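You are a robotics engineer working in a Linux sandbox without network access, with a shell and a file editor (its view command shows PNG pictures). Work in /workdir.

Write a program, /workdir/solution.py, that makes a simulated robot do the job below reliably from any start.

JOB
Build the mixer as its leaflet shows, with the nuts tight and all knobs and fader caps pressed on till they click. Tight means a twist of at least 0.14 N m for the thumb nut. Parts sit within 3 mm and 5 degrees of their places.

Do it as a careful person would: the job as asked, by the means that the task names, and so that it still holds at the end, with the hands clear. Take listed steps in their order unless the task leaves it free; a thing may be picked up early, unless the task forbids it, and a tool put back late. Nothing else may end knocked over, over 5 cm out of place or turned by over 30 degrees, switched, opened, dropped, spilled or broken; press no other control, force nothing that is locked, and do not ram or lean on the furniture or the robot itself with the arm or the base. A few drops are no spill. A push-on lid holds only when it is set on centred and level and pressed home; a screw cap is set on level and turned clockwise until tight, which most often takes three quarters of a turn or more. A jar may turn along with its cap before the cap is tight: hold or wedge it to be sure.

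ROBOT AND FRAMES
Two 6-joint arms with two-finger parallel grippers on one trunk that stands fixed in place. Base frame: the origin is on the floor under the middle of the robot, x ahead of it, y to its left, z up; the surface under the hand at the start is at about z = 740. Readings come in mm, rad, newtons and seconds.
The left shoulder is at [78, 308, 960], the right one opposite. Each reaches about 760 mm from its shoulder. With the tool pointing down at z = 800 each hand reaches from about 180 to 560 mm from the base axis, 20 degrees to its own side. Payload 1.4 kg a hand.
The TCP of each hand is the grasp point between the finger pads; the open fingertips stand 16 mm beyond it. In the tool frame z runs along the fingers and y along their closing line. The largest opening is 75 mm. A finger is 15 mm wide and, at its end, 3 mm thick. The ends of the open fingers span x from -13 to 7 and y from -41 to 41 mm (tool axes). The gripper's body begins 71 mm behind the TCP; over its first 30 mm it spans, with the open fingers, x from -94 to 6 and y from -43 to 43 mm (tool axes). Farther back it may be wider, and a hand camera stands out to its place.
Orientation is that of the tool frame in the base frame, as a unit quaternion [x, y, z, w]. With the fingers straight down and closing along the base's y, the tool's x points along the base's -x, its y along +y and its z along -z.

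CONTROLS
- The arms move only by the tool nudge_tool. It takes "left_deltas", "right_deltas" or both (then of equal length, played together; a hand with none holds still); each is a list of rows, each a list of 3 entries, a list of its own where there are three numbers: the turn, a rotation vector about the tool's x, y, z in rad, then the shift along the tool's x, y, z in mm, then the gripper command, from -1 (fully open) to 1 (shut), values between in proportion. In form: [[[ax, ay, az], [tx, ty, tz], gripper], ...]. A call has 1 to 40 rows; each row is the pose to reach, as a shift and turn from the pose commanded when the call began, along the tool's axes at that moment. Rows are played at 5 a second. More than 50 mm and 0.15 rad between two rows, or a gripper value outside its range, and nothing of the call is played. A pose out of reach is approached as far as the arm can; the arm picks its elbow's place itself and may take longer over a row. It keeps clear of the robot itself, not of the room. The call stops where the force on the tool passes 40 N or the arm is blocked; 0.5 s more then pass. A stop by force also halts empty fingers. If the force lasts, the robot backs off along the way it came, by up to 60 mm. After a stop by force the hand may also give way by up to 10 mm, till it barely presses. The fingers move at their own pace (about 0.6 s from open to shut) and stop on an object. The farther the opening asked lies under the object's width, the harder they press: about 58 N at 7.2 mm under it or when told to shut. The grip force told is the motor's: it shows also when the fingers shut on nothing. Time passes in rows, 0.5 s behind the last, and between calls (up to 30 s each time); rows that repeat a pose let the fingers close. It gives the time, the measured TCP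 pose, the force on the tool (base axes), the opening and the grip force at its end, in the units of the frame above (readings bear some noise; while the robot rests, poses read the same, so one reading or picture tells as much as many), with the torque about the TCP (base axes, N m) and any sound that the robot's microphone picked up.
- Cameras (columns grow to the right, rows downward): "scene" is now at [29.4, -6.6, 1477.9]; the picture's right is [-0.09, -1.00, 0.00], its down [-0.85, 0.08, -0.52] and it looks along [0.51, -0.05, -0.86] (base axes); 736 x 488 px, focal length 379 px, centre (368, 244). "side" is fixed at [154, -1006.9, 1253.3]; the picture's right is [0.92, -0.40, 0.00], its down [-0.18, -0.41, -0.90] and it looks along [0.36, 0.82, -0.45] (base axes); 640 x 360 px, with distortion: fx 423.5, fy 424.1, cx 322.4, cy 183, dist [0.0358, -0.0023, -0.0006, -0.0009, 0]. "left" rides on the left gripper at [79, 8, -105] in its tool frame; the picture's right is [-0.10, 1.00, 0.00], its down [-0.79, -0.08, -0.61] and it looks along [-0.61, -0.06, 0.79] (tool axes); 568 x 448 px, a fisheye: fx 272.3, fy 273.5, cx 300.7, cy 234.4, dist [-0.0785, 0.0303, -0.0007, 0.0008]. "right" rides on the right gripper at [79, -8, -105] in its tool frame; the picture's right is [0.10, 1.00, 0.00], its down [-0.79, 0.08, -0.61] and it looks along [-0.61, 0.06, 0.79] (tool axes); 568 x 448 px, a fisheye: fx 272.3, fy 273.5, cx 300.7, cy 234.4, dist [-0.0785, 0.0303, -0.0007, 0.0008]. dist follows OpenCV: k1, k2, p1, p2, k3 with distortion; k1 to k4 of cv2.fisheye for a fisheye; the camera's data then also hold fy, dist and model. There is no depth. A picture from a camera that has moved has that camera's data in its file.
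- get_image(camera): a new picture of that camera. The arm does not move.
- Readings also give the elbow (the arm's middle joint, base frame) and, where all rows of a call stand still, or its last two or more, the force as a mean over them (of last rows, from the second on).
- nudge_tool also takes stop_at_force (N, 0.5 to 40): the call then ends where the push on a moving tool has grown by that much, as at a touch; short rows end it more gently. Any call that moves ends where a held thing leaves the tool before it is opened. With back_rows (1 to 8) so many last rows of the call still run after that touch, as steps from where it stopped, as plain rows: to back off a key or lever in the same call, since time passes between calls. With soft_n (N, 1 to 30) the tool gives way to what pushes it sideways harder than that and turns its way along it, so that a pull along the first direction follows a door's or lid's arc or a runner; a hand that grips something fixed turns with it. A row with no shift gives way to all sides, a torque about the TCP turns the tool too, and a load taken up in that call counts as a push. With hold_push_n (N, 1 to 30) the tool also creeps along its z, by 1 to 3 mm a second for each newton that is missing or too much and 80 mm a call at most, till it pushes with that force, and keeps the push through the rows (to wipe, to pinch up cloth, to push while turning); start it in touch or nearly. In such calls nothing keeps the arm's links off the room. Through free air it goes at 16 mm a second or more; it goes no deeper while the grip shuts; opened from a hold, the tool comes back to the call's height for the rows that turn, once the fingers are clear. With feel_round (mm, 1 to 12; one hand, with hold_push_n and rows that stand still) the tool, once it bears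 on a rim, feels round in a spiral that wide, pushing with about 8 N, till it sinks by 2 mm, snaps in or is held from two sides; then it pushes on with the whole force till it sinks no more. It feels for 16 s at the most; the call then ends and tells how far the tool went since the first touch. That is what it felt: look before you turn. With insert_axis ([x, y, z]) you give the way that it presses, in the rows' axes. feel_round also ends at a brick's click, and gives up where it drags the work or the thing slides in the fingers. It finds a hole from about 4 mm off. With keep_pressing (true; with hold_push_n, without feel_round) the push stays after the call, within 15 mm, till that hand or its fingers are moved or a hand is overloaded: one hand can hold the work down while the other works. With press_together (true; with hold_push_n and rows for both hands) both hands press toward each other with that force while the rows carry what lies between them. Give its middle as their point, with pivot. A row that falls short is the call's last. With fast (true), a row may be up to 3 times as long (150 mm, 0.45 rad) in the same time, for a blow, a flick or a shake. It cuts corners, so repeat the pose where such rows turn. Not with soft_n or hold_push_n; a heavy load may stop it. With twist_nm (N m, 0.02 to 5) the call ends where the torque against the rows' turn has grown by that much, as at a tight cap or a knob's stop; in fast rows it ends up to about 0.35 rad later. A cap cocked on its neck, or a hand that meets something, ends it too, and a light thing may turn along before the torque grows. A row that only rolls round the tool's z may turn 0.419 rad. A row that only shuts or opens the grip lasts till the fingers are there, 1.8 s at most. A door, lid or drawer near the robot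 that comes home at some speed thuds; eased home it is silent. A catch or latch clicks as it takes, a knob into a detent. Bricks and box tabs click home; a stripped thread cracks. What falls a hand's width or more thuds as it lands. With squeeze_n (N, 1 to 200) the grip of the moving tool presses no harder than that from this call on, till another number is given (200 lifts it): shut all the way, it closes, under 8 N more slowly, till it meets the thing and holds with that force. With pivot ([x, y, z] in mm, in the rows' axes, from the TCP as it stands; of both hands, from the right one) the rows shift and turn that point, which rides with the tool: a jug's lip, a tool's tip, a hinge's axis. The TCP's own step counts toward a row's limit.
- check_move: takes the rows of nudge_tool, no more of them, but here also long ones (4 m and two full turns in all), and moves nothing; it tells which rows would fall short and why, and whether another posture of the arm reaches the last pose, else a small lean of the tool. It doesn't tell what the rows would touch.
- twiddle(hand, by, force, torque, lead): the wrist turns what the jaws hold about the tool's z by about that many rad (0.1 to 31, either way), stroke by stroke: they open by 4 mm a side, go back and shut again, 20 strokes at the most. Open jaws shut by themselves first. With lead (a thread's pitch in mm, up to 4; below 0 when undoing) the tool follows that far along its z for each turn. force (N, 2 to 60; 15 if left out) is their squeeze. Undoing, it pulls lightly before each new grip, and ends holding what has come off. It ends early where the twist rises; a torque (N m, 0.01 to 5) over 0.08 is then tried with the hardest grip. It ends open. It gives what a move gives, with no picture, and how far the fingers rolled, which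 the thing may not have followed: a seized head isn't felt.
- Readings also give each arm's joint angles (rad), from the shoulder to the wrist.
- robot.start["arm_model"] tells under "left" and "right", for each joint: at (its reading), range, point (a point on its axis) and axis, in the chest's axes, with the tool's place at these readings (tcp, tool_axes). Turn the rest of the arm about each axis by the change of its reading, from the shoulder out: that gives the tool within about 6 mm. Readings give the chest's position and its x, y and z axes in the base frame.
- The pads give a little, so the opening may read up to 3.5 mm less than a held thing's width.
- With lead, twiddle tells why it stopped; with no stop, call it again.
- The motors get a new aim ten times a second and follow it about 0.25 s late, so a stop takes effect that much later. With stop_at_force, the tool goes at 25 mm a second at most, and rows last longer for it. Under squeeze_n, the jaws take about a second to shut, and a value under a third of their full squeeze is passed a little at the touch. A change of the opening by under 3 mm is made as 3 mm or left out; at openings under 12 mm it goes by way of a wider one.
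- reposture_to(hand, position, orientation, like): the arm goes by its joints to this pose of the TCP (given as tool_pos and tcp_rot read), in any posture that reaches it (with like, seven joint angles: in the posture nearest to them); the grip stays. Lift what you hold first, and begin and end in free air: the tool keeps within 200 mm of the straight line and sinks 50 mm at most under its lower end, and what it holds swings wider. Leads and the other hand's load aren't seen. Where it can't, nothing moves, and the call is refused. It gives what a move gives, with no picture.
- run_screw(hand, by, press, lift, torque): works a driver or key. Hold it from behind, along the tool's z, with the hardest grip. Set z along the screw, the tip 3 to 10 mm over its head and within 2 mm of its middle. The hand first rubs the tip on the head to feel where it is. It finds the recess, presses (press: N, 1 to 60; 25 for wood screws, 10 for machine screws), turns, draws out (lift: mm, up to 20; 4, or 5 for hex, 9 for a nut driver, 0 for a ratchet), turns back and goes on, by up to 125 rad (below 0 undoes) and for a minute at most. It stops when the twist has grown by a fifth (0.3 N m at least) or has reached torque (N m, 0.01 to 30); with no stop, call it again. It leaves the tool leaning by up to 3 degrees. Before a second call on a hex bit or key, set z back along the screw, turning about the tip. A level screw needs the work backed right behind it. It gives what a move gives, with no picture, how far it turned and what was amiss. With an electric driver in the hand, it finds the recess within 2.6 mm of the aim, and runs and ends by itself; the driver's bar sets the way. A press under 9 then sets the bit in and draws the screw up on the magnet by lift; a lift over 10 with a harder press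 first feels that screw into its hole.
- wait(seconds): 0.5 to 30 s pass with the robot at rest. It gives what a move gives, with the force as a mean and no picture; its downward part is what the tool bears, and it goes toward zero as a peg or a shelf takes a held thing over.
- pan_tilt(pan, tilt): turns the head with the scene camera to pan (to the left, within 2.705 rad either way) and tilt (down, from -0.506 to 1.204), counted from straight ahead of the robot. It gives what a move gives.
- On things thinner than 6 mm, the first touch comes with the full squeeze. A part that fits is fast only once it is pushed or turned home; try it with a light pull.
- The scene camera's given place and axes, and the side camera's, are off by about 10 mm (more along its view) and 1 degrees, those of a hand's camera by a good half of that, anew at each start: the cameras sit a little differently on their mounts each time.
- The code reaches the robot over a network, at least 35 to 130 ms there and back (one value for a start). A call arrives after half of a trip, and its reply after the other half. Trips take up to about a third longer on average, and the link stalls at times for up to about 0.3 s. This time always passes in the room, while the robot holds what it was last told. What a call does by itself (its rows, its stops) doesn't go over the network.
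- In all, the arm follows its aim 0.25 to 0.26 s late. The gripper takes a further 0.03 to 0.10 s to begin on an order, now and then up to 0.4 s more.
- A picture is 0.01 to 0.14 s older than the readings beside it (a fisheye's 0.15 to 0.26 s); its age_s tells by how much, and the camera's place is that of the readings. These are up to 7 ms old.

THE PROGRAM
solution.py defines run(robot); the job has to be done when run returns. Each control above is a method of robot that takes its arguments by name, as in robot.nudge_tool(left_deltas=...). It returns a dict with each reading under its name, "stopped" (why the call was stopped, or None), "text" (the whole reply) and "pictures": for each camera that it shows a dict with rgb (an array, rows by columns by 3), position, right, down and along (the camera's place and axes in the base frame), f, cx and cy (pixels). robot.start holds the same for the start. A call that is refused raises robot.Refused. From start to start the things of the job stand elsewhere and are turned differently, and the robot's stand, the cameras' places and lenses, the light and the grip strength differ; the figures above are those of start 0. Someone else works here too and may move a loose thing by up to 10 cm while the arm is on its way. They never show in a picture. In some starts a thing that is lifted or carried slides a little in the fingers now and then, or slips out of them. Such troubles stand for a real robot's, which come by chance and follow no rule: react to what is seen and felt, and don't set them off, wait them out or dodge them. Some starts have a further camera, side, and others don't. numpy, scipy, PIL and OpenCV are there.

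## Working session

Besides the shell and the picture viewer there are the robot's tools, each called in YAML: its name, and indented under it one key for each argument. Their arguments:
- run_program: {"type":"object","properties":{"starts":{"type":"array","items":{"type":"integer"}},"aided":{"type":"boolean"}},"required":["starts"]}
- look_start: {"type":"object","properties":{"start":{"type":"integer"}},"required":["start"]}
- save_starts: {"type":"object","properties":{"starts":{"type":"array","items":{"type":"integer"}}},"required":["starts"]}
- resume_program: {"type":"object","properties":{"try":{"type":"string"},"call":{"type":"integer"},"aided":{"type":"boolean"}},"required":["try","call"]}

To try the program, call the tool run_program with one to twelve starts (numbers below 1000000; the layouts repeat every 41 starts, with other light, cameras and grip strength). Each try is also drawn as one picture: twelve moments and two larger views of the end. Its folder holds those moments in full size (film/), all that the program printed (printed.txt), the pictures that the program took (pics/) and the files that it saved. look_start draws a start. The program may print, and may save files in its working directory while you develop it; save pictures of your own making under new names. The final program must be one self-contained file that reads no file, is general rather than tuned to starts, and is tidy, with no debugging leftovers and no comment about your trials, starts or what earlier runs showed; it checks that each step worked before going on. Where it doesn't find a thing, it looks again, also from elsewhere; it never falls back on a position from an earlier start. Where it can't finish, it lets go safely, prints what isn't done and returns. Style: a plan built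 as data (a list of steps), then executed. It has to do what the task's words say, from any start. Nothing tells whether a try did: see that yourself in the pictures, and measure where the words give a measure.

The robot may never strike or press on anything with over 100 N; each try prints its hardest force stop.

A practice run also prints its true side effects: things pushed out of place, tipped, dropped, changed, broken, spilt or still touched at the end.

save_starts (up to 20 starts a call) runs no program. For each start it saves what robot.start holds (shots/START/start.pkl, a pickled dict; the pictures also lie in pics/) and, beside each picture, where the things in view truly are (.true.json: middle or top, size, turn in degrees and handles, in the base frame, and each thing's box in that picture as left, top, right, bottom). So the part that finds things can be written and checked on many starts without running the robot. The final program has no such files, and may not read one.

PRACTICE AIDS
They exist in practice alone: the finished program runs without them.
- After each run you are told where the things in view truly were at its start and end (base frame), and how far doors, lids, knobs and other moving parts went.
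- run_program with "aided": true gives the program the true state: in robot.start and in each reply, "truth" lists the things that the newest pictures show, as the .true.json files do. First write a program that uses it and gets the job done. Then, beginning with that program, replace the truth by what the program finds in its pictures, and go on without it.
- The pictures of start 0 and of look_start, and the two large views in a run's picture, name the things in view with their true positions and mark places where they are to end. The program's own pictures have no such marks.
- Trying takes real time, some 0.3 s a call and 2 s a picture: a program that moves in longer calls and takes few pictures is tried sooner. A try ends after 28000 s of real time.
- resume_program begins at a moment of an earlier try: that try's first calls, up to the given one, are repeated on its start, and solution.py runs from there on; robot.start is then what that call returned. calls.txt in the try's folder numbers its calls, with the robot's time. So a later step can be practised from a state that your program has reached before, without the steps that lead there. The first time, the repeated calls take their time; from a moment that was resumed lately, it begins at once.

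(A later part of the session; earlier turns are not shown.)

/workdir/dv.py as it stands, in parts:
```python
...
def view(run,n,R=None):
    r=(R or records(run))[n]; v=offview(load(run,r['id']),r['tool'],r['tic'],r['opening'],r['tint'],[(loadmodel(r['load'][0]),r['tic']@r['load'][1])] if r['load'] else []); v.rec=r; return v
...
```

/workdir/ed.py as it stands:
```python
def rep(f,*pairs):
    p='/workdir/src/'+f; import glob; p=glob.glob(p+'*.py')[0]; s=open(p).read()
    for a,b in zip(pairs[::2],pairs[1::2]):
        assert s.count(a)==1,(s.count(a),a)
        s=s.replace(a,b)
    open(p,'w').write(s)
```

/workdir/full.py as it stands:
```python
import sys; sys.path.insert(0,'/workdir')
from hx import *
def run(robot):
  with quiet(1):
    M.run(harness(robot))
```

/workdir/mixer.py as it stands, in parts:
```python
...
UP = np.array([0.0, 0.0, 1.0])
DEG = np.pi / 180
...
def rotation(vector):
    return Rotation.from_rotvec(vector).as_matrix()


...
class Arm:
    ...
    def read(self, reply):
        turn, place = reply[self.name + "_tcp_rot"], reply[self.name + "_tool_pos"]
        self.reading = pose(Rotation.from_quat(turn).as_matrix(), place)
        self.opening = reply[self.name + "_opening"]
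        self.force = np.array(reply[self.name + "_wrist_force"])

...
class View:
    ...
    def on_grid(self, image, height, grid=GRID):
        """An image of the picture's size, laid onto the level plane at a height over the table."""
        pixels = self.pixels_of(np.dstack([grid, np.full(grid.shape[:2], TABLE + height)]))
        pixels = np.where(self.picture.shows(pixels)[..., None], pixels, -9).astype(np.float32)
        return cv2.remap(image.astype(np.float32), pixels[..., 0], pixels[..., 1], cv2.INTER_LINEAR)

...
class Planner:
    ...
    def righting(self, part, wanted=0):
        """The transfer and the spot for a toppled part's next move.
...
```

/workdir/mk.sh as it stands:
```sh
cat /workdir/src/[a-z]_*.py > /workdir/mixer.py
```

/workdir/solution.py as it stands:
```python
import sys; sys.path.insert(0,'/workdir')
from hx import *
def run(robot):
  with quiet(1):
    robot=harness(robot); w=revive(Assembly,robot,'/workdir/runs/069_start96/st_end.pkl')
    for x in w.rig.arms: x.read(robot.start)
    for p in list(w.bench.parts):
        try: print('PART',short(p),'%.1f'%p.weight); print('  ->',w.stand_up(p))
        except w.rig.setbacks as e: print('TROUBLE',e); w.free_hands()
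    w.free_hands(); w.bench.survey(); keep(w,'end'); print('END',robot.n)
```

View /workdir/v/a.png

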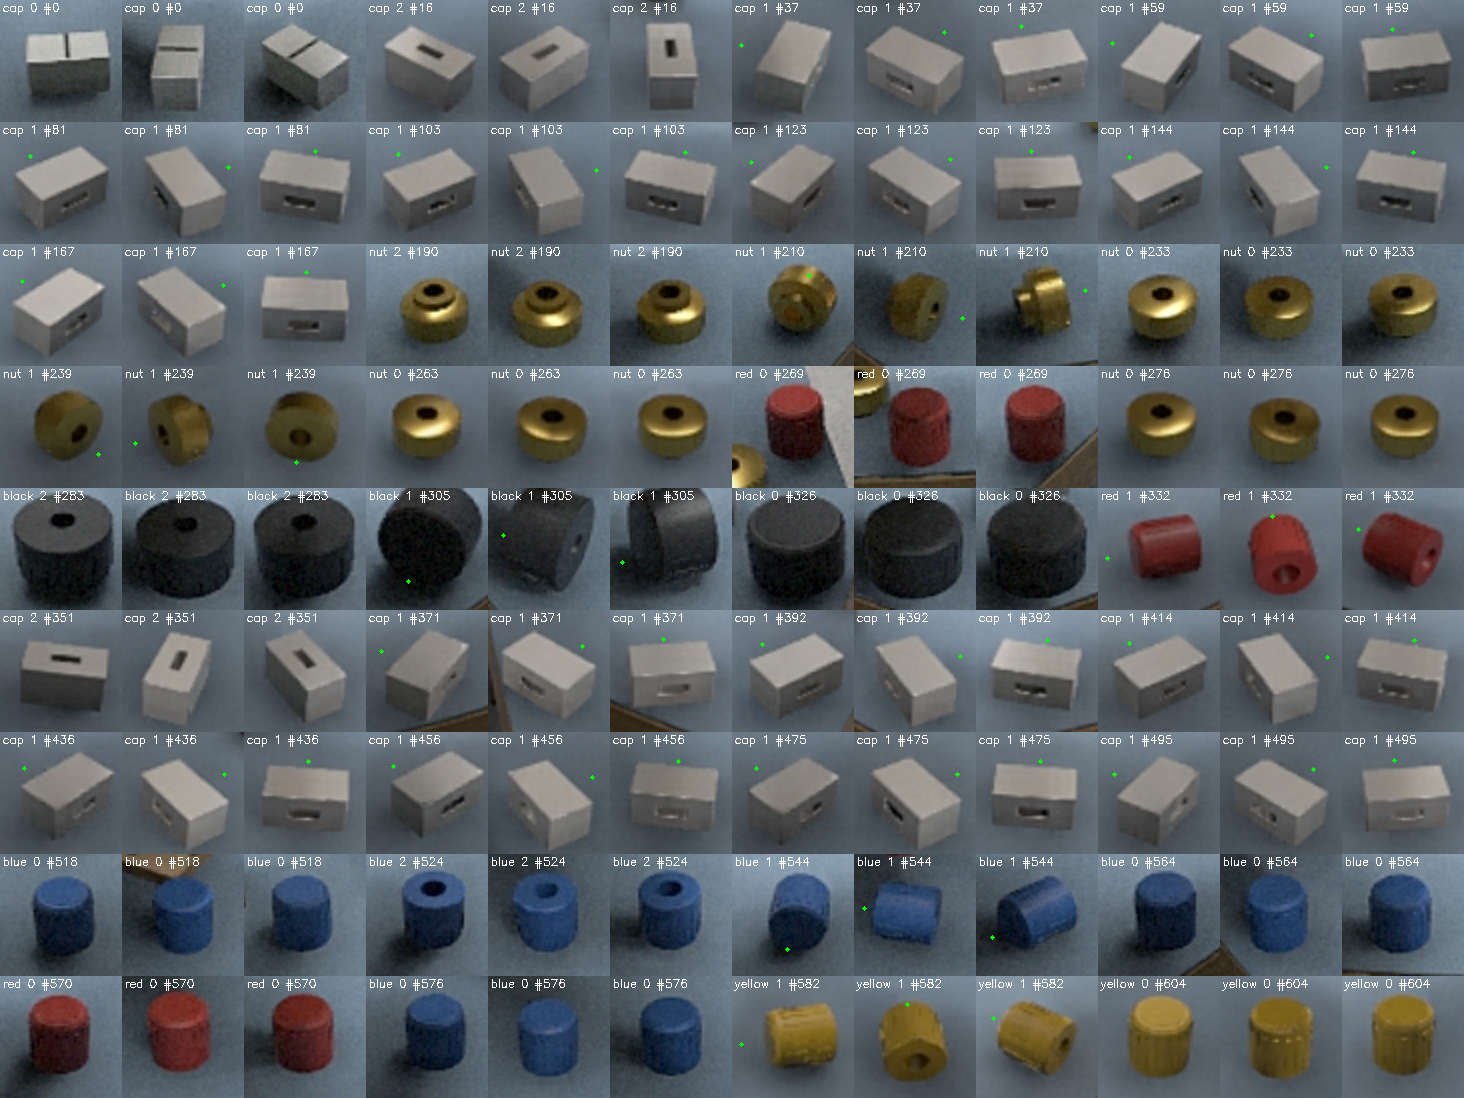

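```bash
cd /workdir && python - <<'E'
from ed import rep
rep('g','''    def righting(self, part, wanted=0):''','''    def righting(self, part):''',
'''        If that cannot be done where it lies, it is only moved to a handier spot.
''','''        If that cannot be done where it lies, it is only moved to a handier spot, with its top towards the robot.
''',
'''        angles = np.arccos(np.clip(ups @ rotation([0, part.lie * 90 * DEG, 0]) @ UP, -1, 1)) / DEG
''','''        top = rotation([0, part.lie * 90 * DEG, 0]) @ UP
        angles = np.arccos(np.clip(ups @ top, -1, 1)) / DEG
''','3 * abs(angles - 90 * wanted)','3 * angles',
'''            spot, yaw = divmod(leaving[:, tilt].argmin(), len(hands))
''','''            outward = (np.array(spots)[:, None] @ hands[:, tilt] @ inv(takes[k]))[..., 0, :3] @ top
            spot, yaw = divmod((leaving[:, tilt] + 25 * outward.ravel()).argmin(), len(hands))
''')
E
sh mk.sh; cat lg.py; python lg.py 078_start96 339 348 left | cut -c1-220; sed -n 76,81p runs/078_start96/out.txt | cut -c1-250; cat src/d_rig.py | sed -n 60,300p
```

```text
import sys,json,glob,numpy as np
from scipy.spatial.transform import Rotation as Ro
d=sorted(glob.glob(f'runs/{sys.argv[1]}*'))[0]; a,b=int(sys.argv[2]),int(sys.argv[3]); arms=sys.argv[4:] or ['left','right']
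for l in open(d+'/log.jsonl'):
    e=json.loads(l)
    if a<=e['n']<=b and e['call']!='get_image':
        r=e['r']; print(e['n'],'t%.1f'%r['time'],{k[:7]:v for k,v in e['args'].items()},*['%s %s F%s T%s op%s'%(k[0],r[k+'_tool_pos'],r[k+'_wrist_force'],r[k+'_torque'],r[k+'_opening']) for k in arms],(r.get('stopped') or '')[:60],*r['extra'])
340 t1348.1 {'right_d': 12} l [325.7, 407.4, 947.1] F[0.2, -0.2, 0.0] T[-0.01, -0.02, 0.0] op29.6 
341 t1354.7 {'left_de': 30} l [374.1, -222.7, 805.4] F[-0.6, -0.9, 1.0] T[0.0, 0.05, 0.03] op32.6 
343 t1356.4 {'left_de': 3} l [374.0, -226.6, 774.6] F[-5.5, 5.9, 0.8] T[0.04, -0.02, 0.04] op32.6 
344 t1357.5 {'left_de': 2} l [371.5, -225.8, 774.0] F[0.6, -1.1, -1.1] T[-0.01, -0.01, -0.02] op32.6 
345 t1358.5 {'left_de': 2} l [368.8, -225.1, 775.8] F[2.8, -3.6, -1.6] T[0.01, 0.0, 0.02] op32.6 
346 t1360.0 {'left_de': 4, 'stop_at': 20} l [368.3, -225.3, 763.6] F[-1.1, 1.1, 1.1] T[0.0, 0.01, -0.05] op32.6 
347 t1361.1 {'left_de': 2, 'stop_at': 12} l [368.2, -225.3, 763.5] F[-1.5, 1.7, 0.6] T[0.04, 0.01, 0.01] op32.6 
348 t1362.5 {'left_de': 4} l [364.1, -223.8, 764.4] F[3.0, -3.5, -2.0] T[0.01, 0.01, -0.05] op32.6 
[332-339] examine red(375,-233) lie1 yaw76 -> 
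[339-347] take RAISED Trouble('the left hand met something')
[332-347] stand_up RAISED Trouble('the left hand met something')
TROUBLE the left hand met something
[347-351] free_hands -> 
PART cap(378,-169) 4.5
        return H

    def true_pose(self, reading, side):
        return moved(reading, self.effects(reading, side) @ self.state)

    def reading_for(self, T, side):
        reading = T
        for _ in range(4):
            reading = moved(T, -self.effects(reading, side) @ self.state)
        return reading

    def learn(self, thing, reading, side, thing_in_tool, height=0.0):
        """Takes in one sighting; says whether it agreed with what is known."""
        place, slot = self.place(thing) @ shift(z=height), self.slot(thing)
        seen = place @ inv(thing_in_tool)
        surprise = gap_between(self.true_pose(reading, side), seen)
        H = self.effects(reading, side)
        H[3:5, slot][:, :2] = -np.eye(2)
        H[:, slot.stop - 1] = -np.r_[UP, np.cross(UP, seen[:3, 3] - place[:3, 3])]
        return self.update(H, surprise, self.NOISE)


class Load:
    """What a hand holds: its model, its pose in the tool's frame and the range of its width in the fingers."""

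    def __init__(self, kind, solids, hold, least, most):
        self.kind, self.solids, self.pose, self.least, self.most = kind, solids, inv(hold), least, most


class Arm:
    """One arm with its gripper and camera. Its goals are true poses; `aim` is what it was last told."""

    def __init__(self, rig, name, side):
        self.rig, self.name, self.side = rig, name, side
        self.read(rig.robot.start)
        self.aim, self.width = self.reading, self.opening
        self.trim, self.table_tint, self.load = np.zeros(6), None, None
        self.table_side = np.inf  # how far out the table ends on this arm's side; a wall may stand there
        self.tool_in_camera = inv(Picture(rig.robot.start["pictures"][name]).pose) @ self.reading

    def read(self, reply):
        turn, place = reply[self.name + "_tcp_rot"], reply[self.name + "_tool_pos"]
        self.reading = pose(Rotation.from_quat(turn).as_matrix(), place)
        self.opening = reply[self.name + "_opening"]
        self.force = np.array(reply[self.name + "_wrist_force"])

    @property
    def pose(self):
        return self.rig.calibration.true_pose(self.reading, self.side)

    @property
    def camera(self):
        return self.pose @ inv(self.tool_in_camera)

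    def bearing(self, place):
        out = place - ARM_BASE[:2] * [1, self.side]
        return np.arctan2(out[1], out[0])

    def aim_for(self, goal):
        aim = moved(self.rig.calibration.reading_for(goal, self.side), self.trim)
        inward = ARM_BASE[:2] * [1, self.side] - aim[:2, 3]
        for _ in range(60):
            if backward(aim, self.side)[2] > STRAIGHTEST_ELBOW:
                break
            aim = shift(*inward / norm(inward)) @ aim
        return aim

    def move(self, *goals, **options):
        return self.rig.move({self: goals}, **options)

    def settle(self, goal, within=0.8, turn=0.5 * DEG, tries=5, known=False):
        """Goes to a goal and takes out what friction and sag leave over. known: it was told to go there."""
        for k in range(tries):
            if (k or not known) and "blocked" in (self.move(goal)["stopped"] or ""):
                raise Trouble(f"the {self.name} arm is blocked")
            miss = gap_between(self.pose, goal)
            if norm(miss[3:]) < within and norm(miss[:3]) < turn:
                break
            if k < tries - 1:
                self.trim = np.clip(self.trim + 0.8 * miss, -TRIM_LIMIT, TRIM_LIMIT)

    def drop_to(self, goal):
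        """Comes down to a goal from above, again and again until friction leaves the hand right there."""
        for _ in range(5):
            self.move(shift(z=8) @ goal, goal, step=4.1)
            miss = gap_between(self.pose, goal)
            self.trim = np.clip(self.trim + 0.8 * miss, -TRIM_LIMIT, TRIM_LIMIT)
            if norm(miss[3:5]) < 0.6 and abs(miss[5]) < 1.5:
                break

    def room_aside(self, poses):
        """How far the hand and the wrist's motor stay within the table's side, for one tool pose or many."""
        points = self.side * (HAND_CORNERS @ np.swapaxes(poses, -1, -2))[..., 1]
        wrist = poses[..., :2, 3] - poses[..., :2, :3] @ TCP_FROM_WRIST - ARM_BASE[:2] * [1, self.side]
        motor = ARM_BASE[1] + 35 + self.side * wrist[..., 1] * (1 + 70 / norm(wrist, axis=-1))
        return self.table_side - np.maximum(points.max(-1), motor)

    def off_the_wall(self, T):
        return shift(y=self.side * min(self.room_aside(T) - 15, 0)) @ T

    def within_reach(self, T):
        """The pose T, drawn back towards the shoulder if the arm cannot take it with ease."""
        T = self.off_the_wall(T)
        inward = ARM_BASE[:2] * [1, self.side] - T[:2, 3]
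        for back in range(0, 160, 2):
            nearer = shift(*(inward * back / norm(inward))) @ T
            if ease(nearer, self.side) > 0:
                return nearer
        raise Trouble(f"the {self.name} arm does not reach")

    def raised(self, T, height=CRUISE):
        return self.within_reach(shift(z=max(0, TABLE + height - T[2, 3])) @ T)

    def way_to(self, goal, height=CRUISE, step=35):
        """Up, across by even turns of the joints, and down."""
        start = self.pose if self.pose[2, 3] > TABLE + height else self.raised(self.pose, height)
        end = self.raised(goal, height)
        a, b = backward(start, self.side), backward(end, self.side)
        count = int(max(norm(gap_between(start, end)[3:]) / step, abs(b - a).max() / 0.12)) + 1
        return [self.off_the_wall(forward(a + (b - a) * k / count, self.side)[0]) for k in range(count + 1)] + [goal]

    def follow(self, way, width=None, **options):
        if self.move(*way, width=width, **options)["stopped"]:
            raise Trouble(f"the {self.name} arm was stopped on its way")

    def travel(self, goal, width=None):
        self.follow(self.way_to(goal), width)

    def lower(self, goal):
        """Goes the last bit of the way gently, and gives up if the hand meets something."""
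        self.move(goal, step=6, stop_at_force=20)
        if norm(gap_between(self.pose, goal)[3:]) > 4.5:
            self.move(goal, step=3, stop_at_force=12)
            if norm(gap_between(self.pose, goal)[3:]) > 4.5:
                raise Trouble(f"the {self.name} hand met something")
        self.settle(goal, 1.2, 1 * DEG, 2, known=True)

    def relax(self):
        """Takes the push off whatever the hand touches; the arm springs back by about 0.3 mm a newton."""
        for _ in range(3):
            self.move(shift(z=0.5 + 0.3 * max(self.force[2], 0)) @ self.pose, step=4, rest=2)
            if self.force[2] < 6:
                break

    def rise(self, height=CRUISE):
        clear = self.within_reach(backed(self.pose, 24))
        self.move(clear, self.raised(clear, height), step=20)

    def grip(self, width, squeeze=200):
        return self.rig.play({self: [self.aim] * (7 if squeeze < 200 else 3)}, width, squeeze_n=squeeze)

    def picture(self):
        return self.rig.picture(self.name)

    def fingers(self):
        return finger_model(self.opening), self.tool_in_camera

    def carried(self):
        return [(self.load.solids, self.tool_in_camera @ self.load.pose)] if self.load else []

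    def find_fingers(self, picture):
        """Learns from the fingers' outline how the camera really sits on the gripper."""
        fit = locate(picture, finger_model(self.opening), self.tool_in_camera, (0.008, 0.008, 0.008, 5, 5, 5),
                     [BACKDROP], slide=35, roll=0, zoom=0.12)
        if fit.quality > 0.7:
            self.tool_in_camera = fit.pose


class Rig:
    """The robot's controls, with both arms' readings kept up to date."""

    def __init__(self, robot):
        self.robot, self.calibration, self.clicks = robot, Calibration(), 0
        self.favourite_roll, self.setbacks = 0.0, (Trouble, ValueError, robot.Refused)
        self.left, self.right = self.arms = Arm(self, "left", 1), Arm(self, "right", -1)

    def other(self, arm):
        return self.left if arm is self.right else self.right

    def call(self, control, **arguments):
        reply = getattr(self.robot, control)(**arguments)
        for arm in self.arms:
            arm.read(reply)
        self.clicks += any(sound in str(reply.get("heard")) for sound in ("snap", "click"))
        return reply

    def check_loads(self, reply):
        for arm in self.arms:
            if arm.load and (arm.opening < arm.load.least or "left the tool" in (reply["stopped"] or "")):
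                lost, arm.load = arm.load, None
                raise Trouble(f"the {lost.kind} slipped out of the {arm.name} hand")

    def picture(self, camera):
        return Picture(self.robot.get_image(camera=camera)["pictures"][camera])

    def move(self, routes, width=None, step=40.0, turn=0.14, rest=1, **options):
        """Takes each arm through its goals on straight lines, together; the grip changes on the way."""
        aims = {arm: [arm.aim] + [arm.aim_for(goal) for goal in goals] for arm, goals in routes.items()}
        paths = {arm: [] for arm in routes}
        for leg in range(min(map(len, routes.values()))):
            gaps = {arm: gap_between(*aims[arm][leg:leg + 2]) for arm in routes}
            count = int(max(max(norm(gap[:3]) / turn, norm(gap[3:]) / step) for gap in gaps.values())) + 1
            for arm, gap in gaps.items():
                paths[arm] += [moved(aims[arm][leg], gap * (k + 1) / count) for k in range(count)]
        return self.play({arm: path + [aims[arm][-1]] * rest for arm, path in paths.items()}, width, **options)

    def drag(self, routes):
        """Follows routes against friction, a stretch at a time; says whether the hands were stopped.

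        A hand that sinks under its route is raised, or it would dig in. At the end the hands make up what they trail.
        """
        lags = {arm: np.zeros(3) for arm in routes}
        for last in range(0, min(map(len, routes.values())) + 3, 4):
            stretches = {arm: np.array(goals[max(last - 3, 0):last + 1]) for arm, goals in routes.items()}
            raised = {arm: shift(z=lags[arm][2]) @ goals for arm, goals in stretches.items()}
            if self.move(raised, step=14, rest=2)["stopped"]:
                return True
            for arm, goals in stretches.items():
                lags[arm] = np.clip(gap_between(arm.pose, goals[-1])[3:] + lags[arm] * UP, (-35, -35, 0), (35, 35, 22))
        ends = {arm: [shift(*lags[arm]) @ goals[-1]] for arm, goals in routes.items()}
        return max(norm(lag[:2]) for lag in lags.values()) > 5 and bool(self.move(ends, step=10, rest=3)["stopped"])

    def play(self, paths, width=None, **options):
        for first in range(0, max(map(len, paths.values())), 40):
            rows = {}
            for arm, path in paths.items():
                widths = np.broadcast_to(arm.width if width is None else width, len(path))[first:first + 40]
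                steps, arm.width = [untwist(inv(arm.aim) @ aim) for aim in path[first:first + 40]], widths[-1]
                grips = np.clip(1 - 2 * widths / FULL_OPENING, -1, 1).tolist()
                rows[arm.name + "_deltas"] = [[s[:3].tolist(), s[3:].tolist(), grip] for s, grip in zip(steps, grips)]
            reply = self.call("nudge_tool", **rows, **options)
            if "out of reach" in reply["text"]:
                reply["stopped"] = reply["stopped"] or "out of reach"
            for arm, path in paths.items():
                arm.aim = arm.reading if reply["stopped"] else path[first:first + 40][-1]
            self.check_loads(reply)
            if reply["stopped"]:
                break
        return reply
```

```bash
cd /workdir && sh mk.sh && awk 'length>120{print FILENAME": "FNR}' src/*.py; python -m pyflakes mixer.py 2>&1 | head; cat ids.sh 2>/dev/null | head; python - <<'E'
import re,collections
s=open('mixer.py').read()
c=collections.Counter(re.findall(r'[A-Za-z_]\w*',re.sub(r'""".*?"""|#.*','',s,flags=re.S*0)))
print([k for k in re.findall(r'(?:def|class) (\w+)',s)+re.findall(r'\b([A-Z][A-Z_]+)\b',s) if c[k]==1])
E
cp full.py solution.py; cp mixer.py good_v2.py
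```

```text
src/f_bench.py: 98
python3.13: No module named pyflakes
ls runs/$1/pics/*$2*.png | xargs -n1 basename | cut -c1-3 | grep -v 000 | tr '\n' ' '
['__len__', 'run', 'INTER_CUBIC', 'MORPH_ELLIPSE', 'INTER_NEAREST', 'BORDER_CONSTANT', 'RETR_CCOMP', 'CHAIN_APPROX_SIMPLE', 'ZXY', 'CC_STAT_AREA']
```

run_program:
  starts: [107,108,109,110,111,112,113,114]
  aided: true

```text
start 107: the program ran to its end; ended at 2328 s after 1139 calls; force stops 0; side effects: none; picture: runs/079_start107/film.png
truly, at the start (base frame, mm): mixer case middle [591.0, 13.0, 770.0], turned -92.0 degrees; channel card middle [638.0, 364.0, 776.0], turned -82.0 degrees; channel card middle [657.0, 234.0, 776.0], turned -82.0 degrees; channel card middle [644.0, 321.0, 776.0], turned -82.0 degrees; main card middle [651.0, 277.0, 776.0], turned -82.0 degrees; faceplate middle [629.0, -346.0, 758.0], turned -91.0 degrees; thumb nut middle [444.0, 171.0, 746.0], turned -123.0 degrees; thumb nut middle [436.0, 265.0, 746.0], turned -78.0 degrees; thumb nut middle [404.0, -219.0, 746.0], turned -55.0 degrees; thumb nut middle [461.0, -204.0, 746.0], turned -4.0 degrees; red knob middle [449.0, 223.0, 749.0], turned 4.0 degrees; red knob middle [460.0, 13.0, 749.0], turned -156.0 degrees; red knob middle [414.0, -177.0, 749.0], turned 152.0 degrees; blue knob middle [444.0, -56.0, 749.0], turned -72.0 degrees; blue knob middle [398.0, -21.0, 749.0], turned 12.0 degrees; blue knob middle [505.0, 305.0, 749.0], turned -54.0 degrees
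truly, at the end (base frame, mm): mixer case middle [441.0, -10.0, 770.0], turned -91.0 degrees; channel card middle [443.0, 59.0, 778.0], turned -91.0 degrees; channel card middle [440.0, -33.0, 778.0], turned -91.0 degrees; channel card middle [442.0, 13.0, 778.0], turned -91.0 degrees; main card middle [440.0, -79.0, 778.0], turned -91.0 degrees; faceplate middle [441.0, -10.0, 808.0], turned -91.0 degrees; thumb nut middle [520.0, 99.0, 799.0], turned -159.0 degrees; thumb nut middle [368.0, 103.0, 799.0], turned -81.0 degrees; thumb nut middle [362.0, -119.0, 799.0], turned -104.0 degrees; thumb nut middle [514.0, -123.0, 799.0], turned 18.0 degrees; red knob middle [494.0, 12.0, 803.0], turned 96.0 degrees; red knob middle [495.0, 58.0, 803.0], turned -4.0 degrees; red knob middle [492.0, -34.0, 803.0], turned 169.0 degrees; blue knob middle [454.0, -33.0, 803.0], turned 172.0 degrees; blue knob middle [456.0, 13.0, 803.0], turned -107.0 degrees; blue knob middle [457.0, 59.0, 803.0], turned -52.0 degrees
The mixer is built.

start 108: the program ran to its end; ended at 2256 s after 1132 calls; force stops 0; side effects: none; picture: runs/079_start108/film.png
truly, at the start (base frame, mm): mixer case middle [620.0, 64.0, 770.0], turned 80.0 degrees; channel card middle [595.0, 386.0, 776.0], turned -90.0 degrees; channel card middle [595.0, 254.0, 776.0], turned -90.0 degrees; channel card middle [595.0, 342.0, 776.0], turned -90.0 degrees; main card middle [595.0, 298.0, 776.0], turned -90.0 degrees; faceplate middle [673.0, -338.0, 758.0], turned 169.0 degrees; thumb nut middle [480.0, 278.0, 746.0], turned 38.0 degrees; thumb nut middle [499.0, 440.0, 746.0], turned -94.0 degrees; thumb nut middle [434.0, -230.0, 746.0], turned 12.0 degrees; thumb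 nut middle [378.0, -220.0, 746.0], turned 93.0 degrees; red knob middle [440.0, 390.0, 749.0], turned 141.0 degrees; red knob middle [369.0, 275.0, 749.0], turned -61.0 degrees; red knob middle [372.0, -158.0, 749.0], turned 168.0 degrees; blue knob middle [422.0, 233.0, 749.0], turned -148.0 degrees; blue knob middle [434.0, 51.0, 749.0], turned -75.0 degrees; blue knob middle [445.0, 170.0, 749.0], turned -166.0 degrees
truly, at the end (base frame, mm): mixer case middle [431.0, -20.0, 770.0], turned -93.0 degrees; channel card middle [435.0, 48.0, 778.0], turned -93.0 degrees; channel card middle [430.0, -43.0, 778.0], turned -93.0 degrees; channel card middle [433.0, 2.0, 778.0], turned -93.0 degrees; main card middle [428.0, -89.0, 778.0], turned -93.0 degrees; faceplate middle [431.0, -20.0, 808.0], turned -94.0 degrees; thumb nut middle [362.0, 95.0, 799.0], turned 14.0 degrees; thumb nut middle [513.0, 86.0, 799.0], turned -155.0 degrees; thumb nut middle [501.0, -135.0, 799.0], turned -5.0 degrees; thumb nut middle [349.0, -127.0, 799.0], turned 164.0 degrees; red knob middle [485.0, -1.0, 803.0], turned -160.0 degrees; red knob middle [487.0, 45.0, 803.0], turned -2.0 degrees; red knob middle [482.0, -46.0, 803.0], turned 65.0 degrees; blue knob middle [447.0, 1.0, 803.0], turned 106.0 degrees; blue knob middle [449.0, 47.0, 803.0], turned -45.0 degrees; blue knob middle [444.0, -44.0, 803.0], turned 58.0 degrees
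The mixer is built.

start 109: the program ran to its end; ended at 2534 s after 1265 calls; force stops 0; side effects: none; picture: runs/079_start109/film.png
truly, at the start (base frame, mm): mixer case middle [551.0, -65.0, 770.0], turned -90.0 degrees; channel card middle [594.0, 259.0, 776.0], turned -103.0 degrees; channel card middle [565.0, 131.0, 776.0], turned -103.0 degrees; channel card middle [584.0, 217.0, 776.0], turned -103.0 degrees; main card middle [575.0, 174.0, 776.0], turned -103.0 degrees; faceplate middle [528.0, -398.0, 758.0], turned -109.0 degrees; thumb nut middle [716.0, 313.0, 746.0], turned -73.0 degrees; thumb nut middle [373.0, 4.0, 746.0], turned -7.0 degrees; thumb nut middle [335.0, -380.0, 746.0], turned 18.0 degrees; thumb nut middle [346.0, -334.0, 746.0], turned 108.0 degrees; red knob middle [646.0, 354.0, 749.0], turned -116.0 degrees; red knob middle [616.0, 393.0, 749.0], turned -149.0 degrees; red knob middle [375.0, 65.0, 749.0], turned 139.0 degrees; blue knob middle [429.0, -6.0, 749.0], turned -81.0 degrees; blue knob middle [328.0, 57.0, 749.0], turned 46.0 degrees; blue knob middle [422.0, -106.0, 749.0], turned -32.0 degrees
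truly, at the end (base frame, mm): mixer case middle [420.0, -48.0, 770.0], turned -90.0 degrees; channel card middle [420.0, 20.0, 778.0], turned -90.0 degrees; channel card middle [420.0, -71.0, 778.0], turned -90.0 degrees; channel card middle [420.0, -25.0, 778.0], turned -90.0 degrees; main card middle [420.0, -118.0, 778.0], turned -90.0 degrees; faceplate middle [421.0, -48.0, 808.0], turned -90.0 degrees; thumb nut middle [496.0, -159.0, 799.0], turned -154.0 degrees; thumb nut middle [496.0, 63.0, 799.0], turned 55.0 degrees; thumb nut middle [344.0, 63.0, 799.0], turned 62.0 degrees; thumb nut middle [344.0, -159.0, 799.0], turned 79.0 degrees; red knob middle [472.0, -71.0, 803.0], turned 120.0 degrees; red knob middle [472.0, -25.0, 803.0], turned 164.0 degrees; red knob middle [472.0, 20.0, 803.0], turned -119.0 degrees; blue knob middle [434.0, -25.0, 803.0], turned 111.0 degrees; blue knob middle [434.0, 20.0, 803.0], turned -32.0 degrees; blue knob middle [434.0, -71.0, 803.0], turned -94.0 degrees
The mixer is built.

start 110: the program ran to its end; ended at 2488 s after 1296 calls; force stops 0; side effects: none; picture: runs/079_start110/film.png
truly, at the start (base frame, mm): mixer case middle [585.0, 0.0, 770.0], turned -92.0 degrees; channel card middle [564.0, 363.0, 776.0], turned -74.0 degrees; channel card middle [600.0, 236.0, 776.0], turned -74.0 degrees; channel card middle [576.0, 320.0, 776.0], turned -74.0 degrees; main card middle [588.0, 278.0, 776.0], turned -74.0 degrees; faceplate middle [766.0, -314.0, 758.0], turned 174.0 degrees; thumb nut middle [428.0, 120.0, 746.0], turned -105.0 degrees; thumb nut middle [385.0, 433.0, 746.0], turned -64.0 degrees; thumb nut middle [413.0, -64.0, 746.0], turned -130.0 degrees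; thumb nut middle [369.0, -78.0, 746.0], turned -51.0 degrees; red knob middle [401.0, -24.0, 749.0], turned 86.0 degrees; red knob middle [649.0, 469.0, 749.0], turned -133.0 degrees; red knob middle [561.0, -187.0, 749.0], turned -159.0 degrees; blue knob middle [405.0, 22.0, 749.0], turned -99.0 degrees; blue knob middle [392.0, -247.0, 749.0], turned -84.0 degrees; blue knob middle [461.0, 1.0, 749.0], turned -165.0 degrees
truly, at the end (base frame, mm): mixer case middle [438.0, 7.0, 770.0], turned -88.0 degrees; channel card middle [436.0, 76.0, 778.0], turned -88.0 degrees; channel card middle [438.0, -16.0, 778.0], turned -88.0 degrees; channel card middle [437.0, 30.0, 778.0], turned -88.0 degrees; main card middle [440.0, -62.0, 778.0], turned -88.0 degrees; faceplate middle [439.0, 7.0, 808.0], turned -88.0 degrees; thumb nut middle [358.0, 115.0, 799.0], turned -75.0 degrees; thumb nut middle [510.0, 121.0, 799.0], turned -107.0 degrees; thumb nut middle [518.0, -101.0, 799.0], turned 161.0 degrees; thumb nut middle [366.0, -106.0, 799.0], turned -54.0 degrees; red knob middle [488.0, 78.0, 803.0], turned 148.0 degrees; red knob middle [490.0, -15.0, 803.0], turned 139.0 degrees; red knob middle [489.0, 31.0, 803.0], turned -142.0 degrees; blue knob middle [450.0, 77.0, 803.0], turned -83.0 degrees; blue knob middle [452.0, -16.0, 803.0], turned 8.0 degrees; blue knob middle [451.0, 30.0, 803.0], turned 1.0 degrees
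The mixer is built.

start 111: the program ran to its end; ended at 2652 s after 1318 calls; force stops 0; side effects: none; picture: runs/079_start111/film.png
truly, at the start (base frame, mm): mixer case middle [590.0, -55.0, 770.0], turned -90.0 degrees; channel card middle [571.0, 286.0, 776.0], turned -86.0 degrees; channel card middle [581.0, 154.0, 776.0], turned -86.0 degrees; channel card middle [575.0, 242.0, 776.0], turned -86.0 degrees; main card middle [578.0, 198.0, 776.0], turned -86.0 degrees; faceplate middle [590.0, -434.0, 758.0], turned -26.0 degrees; thumb nut middle [528.0, 346.0, 746.0], turned 68.0 degrees; thumb nut middle [487.0, 377.0, 746.0], turned -113.0 degrees; thumb nut middle [506.0, -222.0, 746.0], turned -97.0 degrees; thumb nut middle [717.0, -147.0, 746.0], turned -133.0 degrees; red knob middle [440.0, 233.0, 749.0], turned -120.0 degrees; red knob middle [436.0, -131.0, 749.0], turned -9.0 degrees; red knob middle [372.0, -186.0, 749.0], turned -169.0 degrees; blue knob middle [384.0, 212.0, 749.0], turned -143.0 degrees; blue knob middle [415.0, 8.0, 749.0], turned -150.0 degrees; blue knob middle [391.0, 105.0, 749.0], turned 11.0 degrees
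truly, at the end (base frame, mm): mixer case middle [437.0, -44.0, 770.0], turned -91.0 degrees; channel card middle [437.0, 25.0, 778.0], turned -91.0 degrees; channel card middle [437.0, -67.0, 778.0], turned -91.0 degrees; channel card middle [437.0, -21.0, 778.0], turned -91.0 degrees; main card middle [436.0, -113.0, 778.0], turned -91.0 degrees; faceplate middle [437.0, -44.0, 808.0], turned -91.0 degrees; thumb nut middle [514.0, 66.0, 799.0], turned 26.0 degrees; thumb nut middle [360.0, -154.0, 799.0], turned -167.0 degrees; thumb nut middle [362.0, 68.0, 799.0], turned -63.0 degrees; thumb nut middle [512.0, -156.0, 799.0], turned 133.0 degrees; red knob middle [489.0, 25.0, 803.0], turned -137.0 degrees; red knob middle [489.0, -67.0, 803.0], turned 78.0 degrees; red knob middle [489.0, -22.0, 803.0], turned 97.0 degrees; blue knob middle [451.0, 25.0, 803.0], turned 110.0 degrees; blue knob middle [451.0, -21.0, 803.0], turned -32.0 degrees; blue knob middle [451.0, -67.0, 803.0], turned -23.0 degrees
The mixer is built.

start 112: the program ran to its end; ended at 2106 s after 1102 calls; force stops 0; side effects: none; picture: runs/079_start112/film.png
truly, at the start (base frame, mm): mixer case middle [617.0, -65.0, 770.0], turned -91.0 degrees; channel card middle [586.0, 271.0, 776.0], turned -74.0 degrees; channel card middle [623.0, 144.0, 776.0], turned -74.0 degrees; channel card middle [598.0, 229.0, 776.0], turned -74.0 degrees; main card middle [611.0, 186.0, 776.0], turned -74.0 degrees; faceplate middle [618.0, -414.0, 758.0], turned 71.0 degrees; thumb nut middle [473.0, 35.0, 746.0], turned -149.0 degrees; thumb nut middle [422.0, 116.0, 746.0], turned 153.0 degrees; thumb nut middle [461.0, -102.0, 746.0], turned -161.0 degrees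; thumb nut middle [441.0, -205.0, 746.0], turned -138.0 degrees; red knob middle [475.0, 118.0, 749.0], turned 2.0 degrees; red knob middle [463.0, 197.0, 749.0], turned 94.0 degrees; red knob middle [518.0, -235.0, 749.0], turned 61.0 degrees; blue knob middle [409.0, 214.0, 749.0], turned 121.0 degrees; blue knob middle [446.0, -357.0, 749.0], turned 126.0 degrees; blue knob middle [467.0, 290.0, 749.0], turned 141.0 degrees
truly, at the end (base frame, mm): mixer case middle [436.0, -39.0, 770.0], turned -91.0 degrees; channel card middle [437.0, 30.0, 778.0], turned -91.0 degrees; channel card middle [436.0, -62.0, 778.0], turned -91.0 degrees; channel card middle [436.0, -15.0, 778.0], turned -91.0 degrees; main card middle [435.0, -107.0, 778.0], turned -91.0 degrees; faceplate middle [436.0, -39.0, 808.0], turned -92.0 degrees; thumb nut middle [362.0, 74.0, 799.0], turned -78.0 degrees; thumb nut middle [514.0, 71.0, 799.0], turned 143.0 degrees; thumb nut middle [358.0, -148.0, 799.0], turned 119.0 degrees; thumb nut middle [510.0, -151.0, 799.0], turned -155.0 degrees; red knob middle [488.0, -63.0, 803.0], turned -16.0 degrees; red knob middle [489.0, 29.0, 803.0], turned 76.0 degrees; red knob middle [488.0, -16.0, 803.0], turned -17.0 degrees; blue knob middle [451.0, 30.0, 803.0], turned 178.0 degrees; blue knob middle [450.0, -16.0, 803.0], turned 109.0 degrees; blue knob middle [450.0, -62.0, 803.0], turned 93.0 degrees
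The mixer is built.

start 113: the program ran to its end; ended at 1935 s after 1007 calls; force stops 0; side effects: none; picture: runs/079_start113/film.png
truly, at the start (base frame, mm): mixer case middle [577.0, 19.0, 770.0], turned -85.0 degrees; channel card middle [533.0, 352.0, 776.0], turned -75.0 degrees; channel card middle [566.0, 225.0, 776.0], turned -75.0 degrees; channel card middle [544.0, 310.0, 776.0], turned -75.0 degrees; main card middle [555.0, 267.0, 776.0], turned -75.0 degrees; faceplate middle [554.0, -425.0, 758.0], turned 63.0 degrees; thumb nut middle [381.0, 153.0, 746.0], turned -173.0 degrees; thumb nut middle [424.0, -122.0, 746.0], turned 44.0 degrees; thumb nut middle [432.0, -231.0, 746.0], turned 103.0 degrees; thumb nut middle [364.0, -432.0, 746.0], turned -82.0 degrees; red knob middle [398.0, 190.0, 749.0], turned -3.0 degrees; red knob middle [347.0, 277.0, 749.0], turned -97.0 degrees; red knob middle [374.0, -83.0, 749.0], turned -19.0 degrees; blue knob middle [352.0, 211.0, 749.0], turned -43.0 degrees; blue knob middle [443.0, 133.0, 749.0], turned -77.0 degrees; blue knob middle [438.0, -7.0, 749.0], turned -162.0 degrees
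truly, at the end (base frame, mm): mixer case middle [409.0, 7.0, 770.0], turned -89.0 degrees; channel card middle [407.0, 75.0, 778.0], turned -88.0 degrees; channel card middle [409.0, -16.0, 778.0], turned -89.0 degrees; channel card middle [408.0, 30.0, 778.0], turned -88.0 degrees; main card middle [411.0, -62.0, 778.0], turned -88.0 degrees; faceplate middle [409.0, 7.0, 808.0], turned -89.0 degrees; thumb nut middle [330.0, 116.0, 799.0], turned -163.0 degrees; thumb nut middle [482.0, 120.0, 799.0], turned 46.0 degrees; thumb nut middle [488.0, -102.0, 799.0], turned 73.0 degrees; thumb nut middle [336.0, -106.0, 799.0], turned 37.0 degrees; red knob middle [459.0, 77.0, 803.0], turned 42.0 degrees; red knob middle [460.0, 31.0, 803.0], turned 144.0 degrees; red knob middle [461.0, -15.0, 803.0], turned 70.0 degrees; blue knob middle [421.0, 76.0, 803.0], turned -59.0 degrees; blue knob middle [422.0, 30.0, 803.0], turned -33.0 degrees; blue knob middle [423.0, -16.0, 803.0], turned -164.0 degrees
The mixer is built.

start 114: the program ran to its end; ended at 2388 s after 1185 calls; force stops 0; side effects: none; picture: runs/079_start114/film.png
truly, at the start (base frame, mm): mixer case middle [534.0, 107.0, 770.0], turned -88.0 degrees; channel card middle [542.0, 425.0, 776.0], turned -93.0 degrees; channel card middle [535.0, 294.0, 776.0], turned -93.0 degrees; channel card middle [540.0, 382.0, 776.0], turned -93.0 degrees; main card middle [538.0, 338.0, 776.0], turned -93.0 degrees; faceplate middle [601.0, -244.0, 758.0], turned 88.0 degrees; thumb nut middle [427.0, 538.0, 746.0], turned -113.0 degrees; thumb nut middle [399.0, 437.0, 746.0], turned 98.0 degrees; thumb nut middle [398.0, -317.0, 746.0], turned -69.0 degrees; thumb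 nut middle [398.0, -171.0, 746.0], turned 5.0 degrees; red knob middle [346.0, 310.0, 749.0], turned 94.0 degrees; red knob middle [338.0, 365.0, 749.0], turned -132.0 degrees; red knob middle [359.0, 184.0, 749.0], turned 78.0 degrees; blue knob middle [399.0, 237.0, 749.0], turned 121.0 degrees; blue knob middle [399.0, -23.0, 749.0], turned -63.0 degrees; blue knob middle [343.0, 231.0, 749.0], turned 108.0 degrees
truly, at the end (base frame, mm): mixer case middle [406.0, 12.0, 770.0], turned -86.0 degrees; channel card middle [401.0, 80.0, 778.0], turned -86.0 degrees; channel card middle [407.0, -11.0, 778.0], turned -86.0 degrees; channel card middle [404.0, 35.0, 778.0], turned -86.0 degrees; main card middle [410.0, -57.0, 778.0], turned -86.0 degrees; faceplate middle [405.0, 12.0, 808.0], turned -86.0 degrees; thumb nut middle [323.0, 118.0, 799.0], turned -167.0 degrees; thumb nut middle [474.0, 127.0, 799.0], turned 42.0 degrees; thumb nut middle [337.0, -104.0, 799.0], turned -101.0 degrees; thumb nut middle [488.0, -94.0, 799.0], turned 59.0 degrees; red knob middle [453.0, 84.0, 803.0], turned 83.0 degrees; red knob middle [456.0, 38.0, 803.0], turned 110.0 degrees; red knob middle [459.0, -8.0, 803.0], turned -69.0 degrees; blue knob middle [415.0, 81.0, 803.0], turned 34.0 degrees; blue knob middle [421.0, -10.0, 803.0], turned -60.0 degrees; blue knob middle [418.0, 36.0, 803.0], turned 96.0 degrees
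The mixer is built.
```

```bash
cd /workdir && cat ev.py fin.py | head -50; python ev.py 079 2>&1 | cut -c1-200 | head -50; sed -n 98p src/f_bench.py
```

```text
import sys,re,glob
# only the troubles and odd events of runs
for f in sorted(glob.glob(f'runs/{sys.argv[1]}*/out.txt')):
    print('==',f.split('/')[1],end=' '); step=''; out=[]; last=''
    for l in open(f):
        l=l.rstrip()
        if l.startswith('STEP'): step=l; continue
        m=re.match(r'\[(\d+)-(\d+)\]',l)
        if m: last=m[2]; continue
        if l.startswith(('    see','    held','SURVEY')) or 'torque grew' in l or ('heard: snap' in l and 'stopped' not in l): continue
        out.append('  @%s %s'%(last,l.strip()[:150]))
    print(step.split()[-2:]); print('\n'.join(o for o in out if 'is built' not in o)[:2500])
import json,glob,sys,numpy as np
from mixer import *
# final truth of an aided run: worst deviation of every part from its place on the case
for d in sorted(glob.glob(f'/workdir/runs/{sys.argv[1]}*')):
    best=None
    for l in open(d+'/log.jsonl').readlines()[-40:]:
        t=json.loads(l)['r'].get('truth')
        if t and (best is None or len(t)>=len(best)): best=t
    c=[t for t in best if t['name']=='mixer case'][0]; C=inv(on_table(*c['centre'][:2],c['yaw']*DEG)); seats=[s[2] for s in make_plan() if len(s)>2 and isinstance(s[2],Seat)]
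    out={}
    for t in best:
        k={'thumb':'nut','fader':'cap'}.get(t['name'].split()[0],t['name'].split()[0])
        if k in PART_MODELS:
            p=apply(C,t['centre']); e=min(norm(p[:2]-s.home[:2,3]) for s in seats if s.kind==k)
            out.setdefault(k,[]).append('%d/%.0f'%(t['foot_top_z'][0]-740,e)+('t%d'%t['tilt'] if t['tilt']>1 else '')+('y%d'%wrap(t['yaw']-c['yaw'],180) if k=='cap' else ''))
    print(d.split('/')[-1],*[k+' '+' '.join(v) for k,v in out.items()],sep=' | ')
== 079_start107 ['#1132', 't2306']
  @195 grip #198 9.2
  @216 grip #219 9.1
  @243 grip #246 9.1
  @268 grip #271 1.0
  @589 thumb nut 4: the fingers missed the nut
== 079_start108 ['#1125', 't2234']
  @96 case in front of the robot: the cap part is not where it was
  @204 grip #207 9.0
  @236 grip #239 9.0
  @261 grip #264 9.0
  @279 grip #281 1.2
== 079_start109 ['#1259', 't2518']
  @105 case in front of the robot: the nut part is not where it was
  @223 grip #226 9.1
  @249 grip #251 9.1
  @269 grip #271 9.1
  @292 grip #294 0.9
  @867 red gain knob 3: the red part does not go over its pin
== 079_start110 ['#1289', 't2466']
  @175 grip #178 9.0
  @196 grip #199 9.2
  @228 grip #231 9.2
  @252 grip #255 1.1
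  @518 thumb nut 3: the nut has not caught on its stud
  @852 red gain knob 3: the red part does not go over its pin
== 079_start111 ['#1312', 't2636']
  @32 case in front of the robot: the cap part is not where it was
  @220 grip #223 9.2
  @245 grip #247 9.2
  @268 grip #270 9.2
  @291 grip #293 1.0
  @675 thumb nut 4: no nut part is to be seen
== 079_start112 ['#1095', 't2085']
  @189 grip #192 9.1
  @210 grip #213 9.1
  @235 grip #238 9.1
  @257 grip #260 1.0
== 079_start113 ['#1000', 't1914']
  @144 grip #146 9.1
  @164 grip #167 9.1
  @185 grip #188 9.1
  @206 grip #208 1.0
== 079_start114 ['#1178', 't2367']
  @187 grip #189 9.2
  @187 #190 stopped in row 5 (left hand): the held thing left the tool; the commanded pose is now the measured one
  @187 card of channel 1: the card slipped out of the left hand
  @194 LEG #216 [548.2 420.  774.9] ypr[-93.7   0.3   0.5] left cost24 op22 y-18 dir [ 0.    0.28 -0.96] tilt16 -> False
  @221 grip #224 9.0
  @242 grip #244 9.2
                                        for tint, height, weight in ((board, 25, 1), ("teal", 60, 5))) for view in views}
```

```bash
cd /workdir && python - <<'E'
from ed import rep
rep('f','''        areas = {view: near[view] * sum(view.on_grid(images[view][tint] > 0.5, height) * weight
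                                        for tint, height, weight in ((board, 25, 1), ("teal", 60, 5))) for view in views}
''','''        areas = {view: near[view] * (view.on_grid(images[view][board] > 0.5, 25)
                                     + 5 * view.on_grid(images[view]["teal"] > 0.5, 60)) for view in views}
''')
E
sh mk.sh; awk 'length>120{print FILENAME": "FNR}' src/*.py; cp mixer.py solution.py; cp mixer.py good_v2.py; python fin.py 079; sed -n 90,150p src/f_bench.py; python t107.py 075_start84:444 075_start86:184 | cut -c1-130
```

```text
079_start107 | nut 52/1 52/1 52/1 52/1 | red 54/1 54/1 54/1 | blue 54/1 54/1 54/1
079_start108 | nut 52/1 52/1 52/0 52/0 | red 54/2 54/1 54/0 | blue 54/1 54/1 54/0
079_start109 | nut 52/0 52/0 52/0 52/0 | red 54/0 54/0 54/1 | blue 54/0 54/1 54/0
079_start110 | nut 52/0 52/0 52/0 52/1 | red 54/0 54/1 54/1 | blue 54/1 54/1 54/1
079_start111 | nut 52/1 52/1 52/1 52/1 | red 54/2 54/1 54/0 | blue 54/1 54/0 54/0
079_start112 | nut 52/1 52/0 52/1 52/0 | red 54/0 54/0 54/1 | blue 54/0 54/0 54/0
079_start113 | nut 52/1 52/1 52/1 52/1 | red 54/1 54/1 54/0 | blue 54/1 54/1 54/0
079_start114 | nut 52/1 52/1 52/1 52/2 | red 54/0 54/1 54/1 | blue 54/1 54/1 54/0
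    def likely_strays(self, views):
        """The views that show most of a stray card's colours, and poses of it that climbed towards those colours."""
        marks = card_marks(self.main_is_out)
        board = next(iter(marks))
        images = {view: {tint: view.evidence(tint, self.scene(), 0.45 * (tint == board)) for tint in marks}
                  for view in views}
        near = {view: self.table * (norm(GRID - view.camera[:2, 3], axis=-1) < 450) for view in views}
        areas = {view: near[view] * (view.on_grid(images[view][board] > 0.5, 25)
                                     + 5 * view.on_grid(images[view]["teal"] > 0.5, 60)) for view in views}
        likelihood = sum(areas.values()).ravel().astype(float) ** 2 + 1e-9
        peak = GRID.reshape(-1, 2)[cv2.GaussianBlur(sum(areas.values()), (0, 0), 8).argmax()]
        close = sorted((view for view in views if view.picture.shows(view.pixels_of(np.append(peak, TABLE + 30)))),
                       key=lambda view: norm(view.camera[:2, 3] - peak))
        views = list(dict.fromkeys(close[:3] + sorted(views, key=lambda view: -areas[view].sum())))[:6]

        def scores(poses):
            total = 0
            for (tint, points), view in itertools.product(marks.items(), views):
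                pixels = view.pixels_of((poses @ np.c_[points, np.ones(len(points))].T)[:, :3].swapaxes(1, 2))
                shown = cv2.remap(images[view][tint], pixels.astype(np.float32), None, cv2.INTER_LINEAR)
                total += shown.mean(1) * {"yellow": 0.4, "teal": 0.8}.get(tint, 1)
            return total

        count, middle = 20000, shift(z=18)
        places = GRID.reshape(-1, 2)[self.chance.choice(len(likelihood), count, p=likelihood / likelihood.sum())]
        turns = Rotation.from_euler("ZXY", self.chance.uniform(-1, 1, (count, 3)) * (180, 25, 110), degrees=True)
        poses = twists(np.c_[turns.as_rotvec(), places, TABLE + self.chance.uniform(0, 75, count)]) @ inv(middle)
        poses = poses[np.argsort(-scores(poses))[:200]]
        for size in np.geomspace(1, 0.15, 24):
            steps = self.chance.normal(0, size, (12, len(poses), 6)) * (0.12, 0.4, 0.12, 7, 12, 7)
            steps[0] = 0
            trials = poses @ middle @ twists(steps) @ inv(middle)
            poses = trials[scores(trials.reshape(-1, 4, 4)).reshape(12, -1).argmax(0), np.arange(len(poses))]
        distinct, corners = [], [(0, -80, 0), (0, 80, 0), (0, 0, 60)]
        for T in poses[np.argsort(-scores(poses))]:
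            if len(distinct) < 5 and all(abs(apply(T - other, corners)).max() > 14 for other in distinct):
                distinct.append(T)
        return views[:4], distinct

    def find_stray(self, views):
        """The pose of the missing card, be it fallen over or back in a slot."""
        case = self.place("case")
        above = min(views, key=lambda view: (not self.shows(view, "case"), norm(view.camera[:3, 3] - case[:3, 3])))
        views, guesses = self.likely_strays(views)
        on_wall = [self.fit_stray(above, case @ pose(rotation([s * 19 * DEG, 0, 0]), (x, 28 * s, 35)), 25)
                   for x in range(-92, 93, 23) for s in SIGNS]
        on_wall = [above.camera @ fit.pose for fit in sorted(on_wall, key=lambda fit: -fit.merit)]
        guesses += [T for T in on_wall if abs(T[2, 1]) > np.sin(10 * DEG)][:2]
        guesses += [self.place("rack") @ shift(x, 0, RACK_FLOOR) for k, x in enumerate(RACK_SLOTS)
                    if k not in self.racked]
        guesses += [case @ shift(COLUMNS[len(self.carded)], 0, CASE_FLOOR)]
        trials = []
        for guess in guesses:
            fits = {view: self.fit_stray(view, guess) for view in views}
            best = max(views, key=lambda view: fits[view].merit)
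            trials.append((sum(max(fit.quality - 0.35, 0) * fit.merit for fit in fits.values()), fits[best], best))
        _, fit, view = max(trials, key=lambda trial: trial[0])
        found = view.camera @ fit.pose
        sunk = TABLE - apply(found, corners_of(card_model(self.main_is_out)))[:, 2].min()
        if fit.quality < FAIR_FIT["card"] or sunk > 15:
            raise Trouble("the missing card is not to be seen")
075_start84 444 [483.0, 52.0, 805.0] 22 err [-10. -13.   1.] [-87.  21.  -2.] t10
075_start86 184 [644.0, 411.0, 746.0] 90 err [ 3. -3.  2.] [-86.   0. -88.] t9
```

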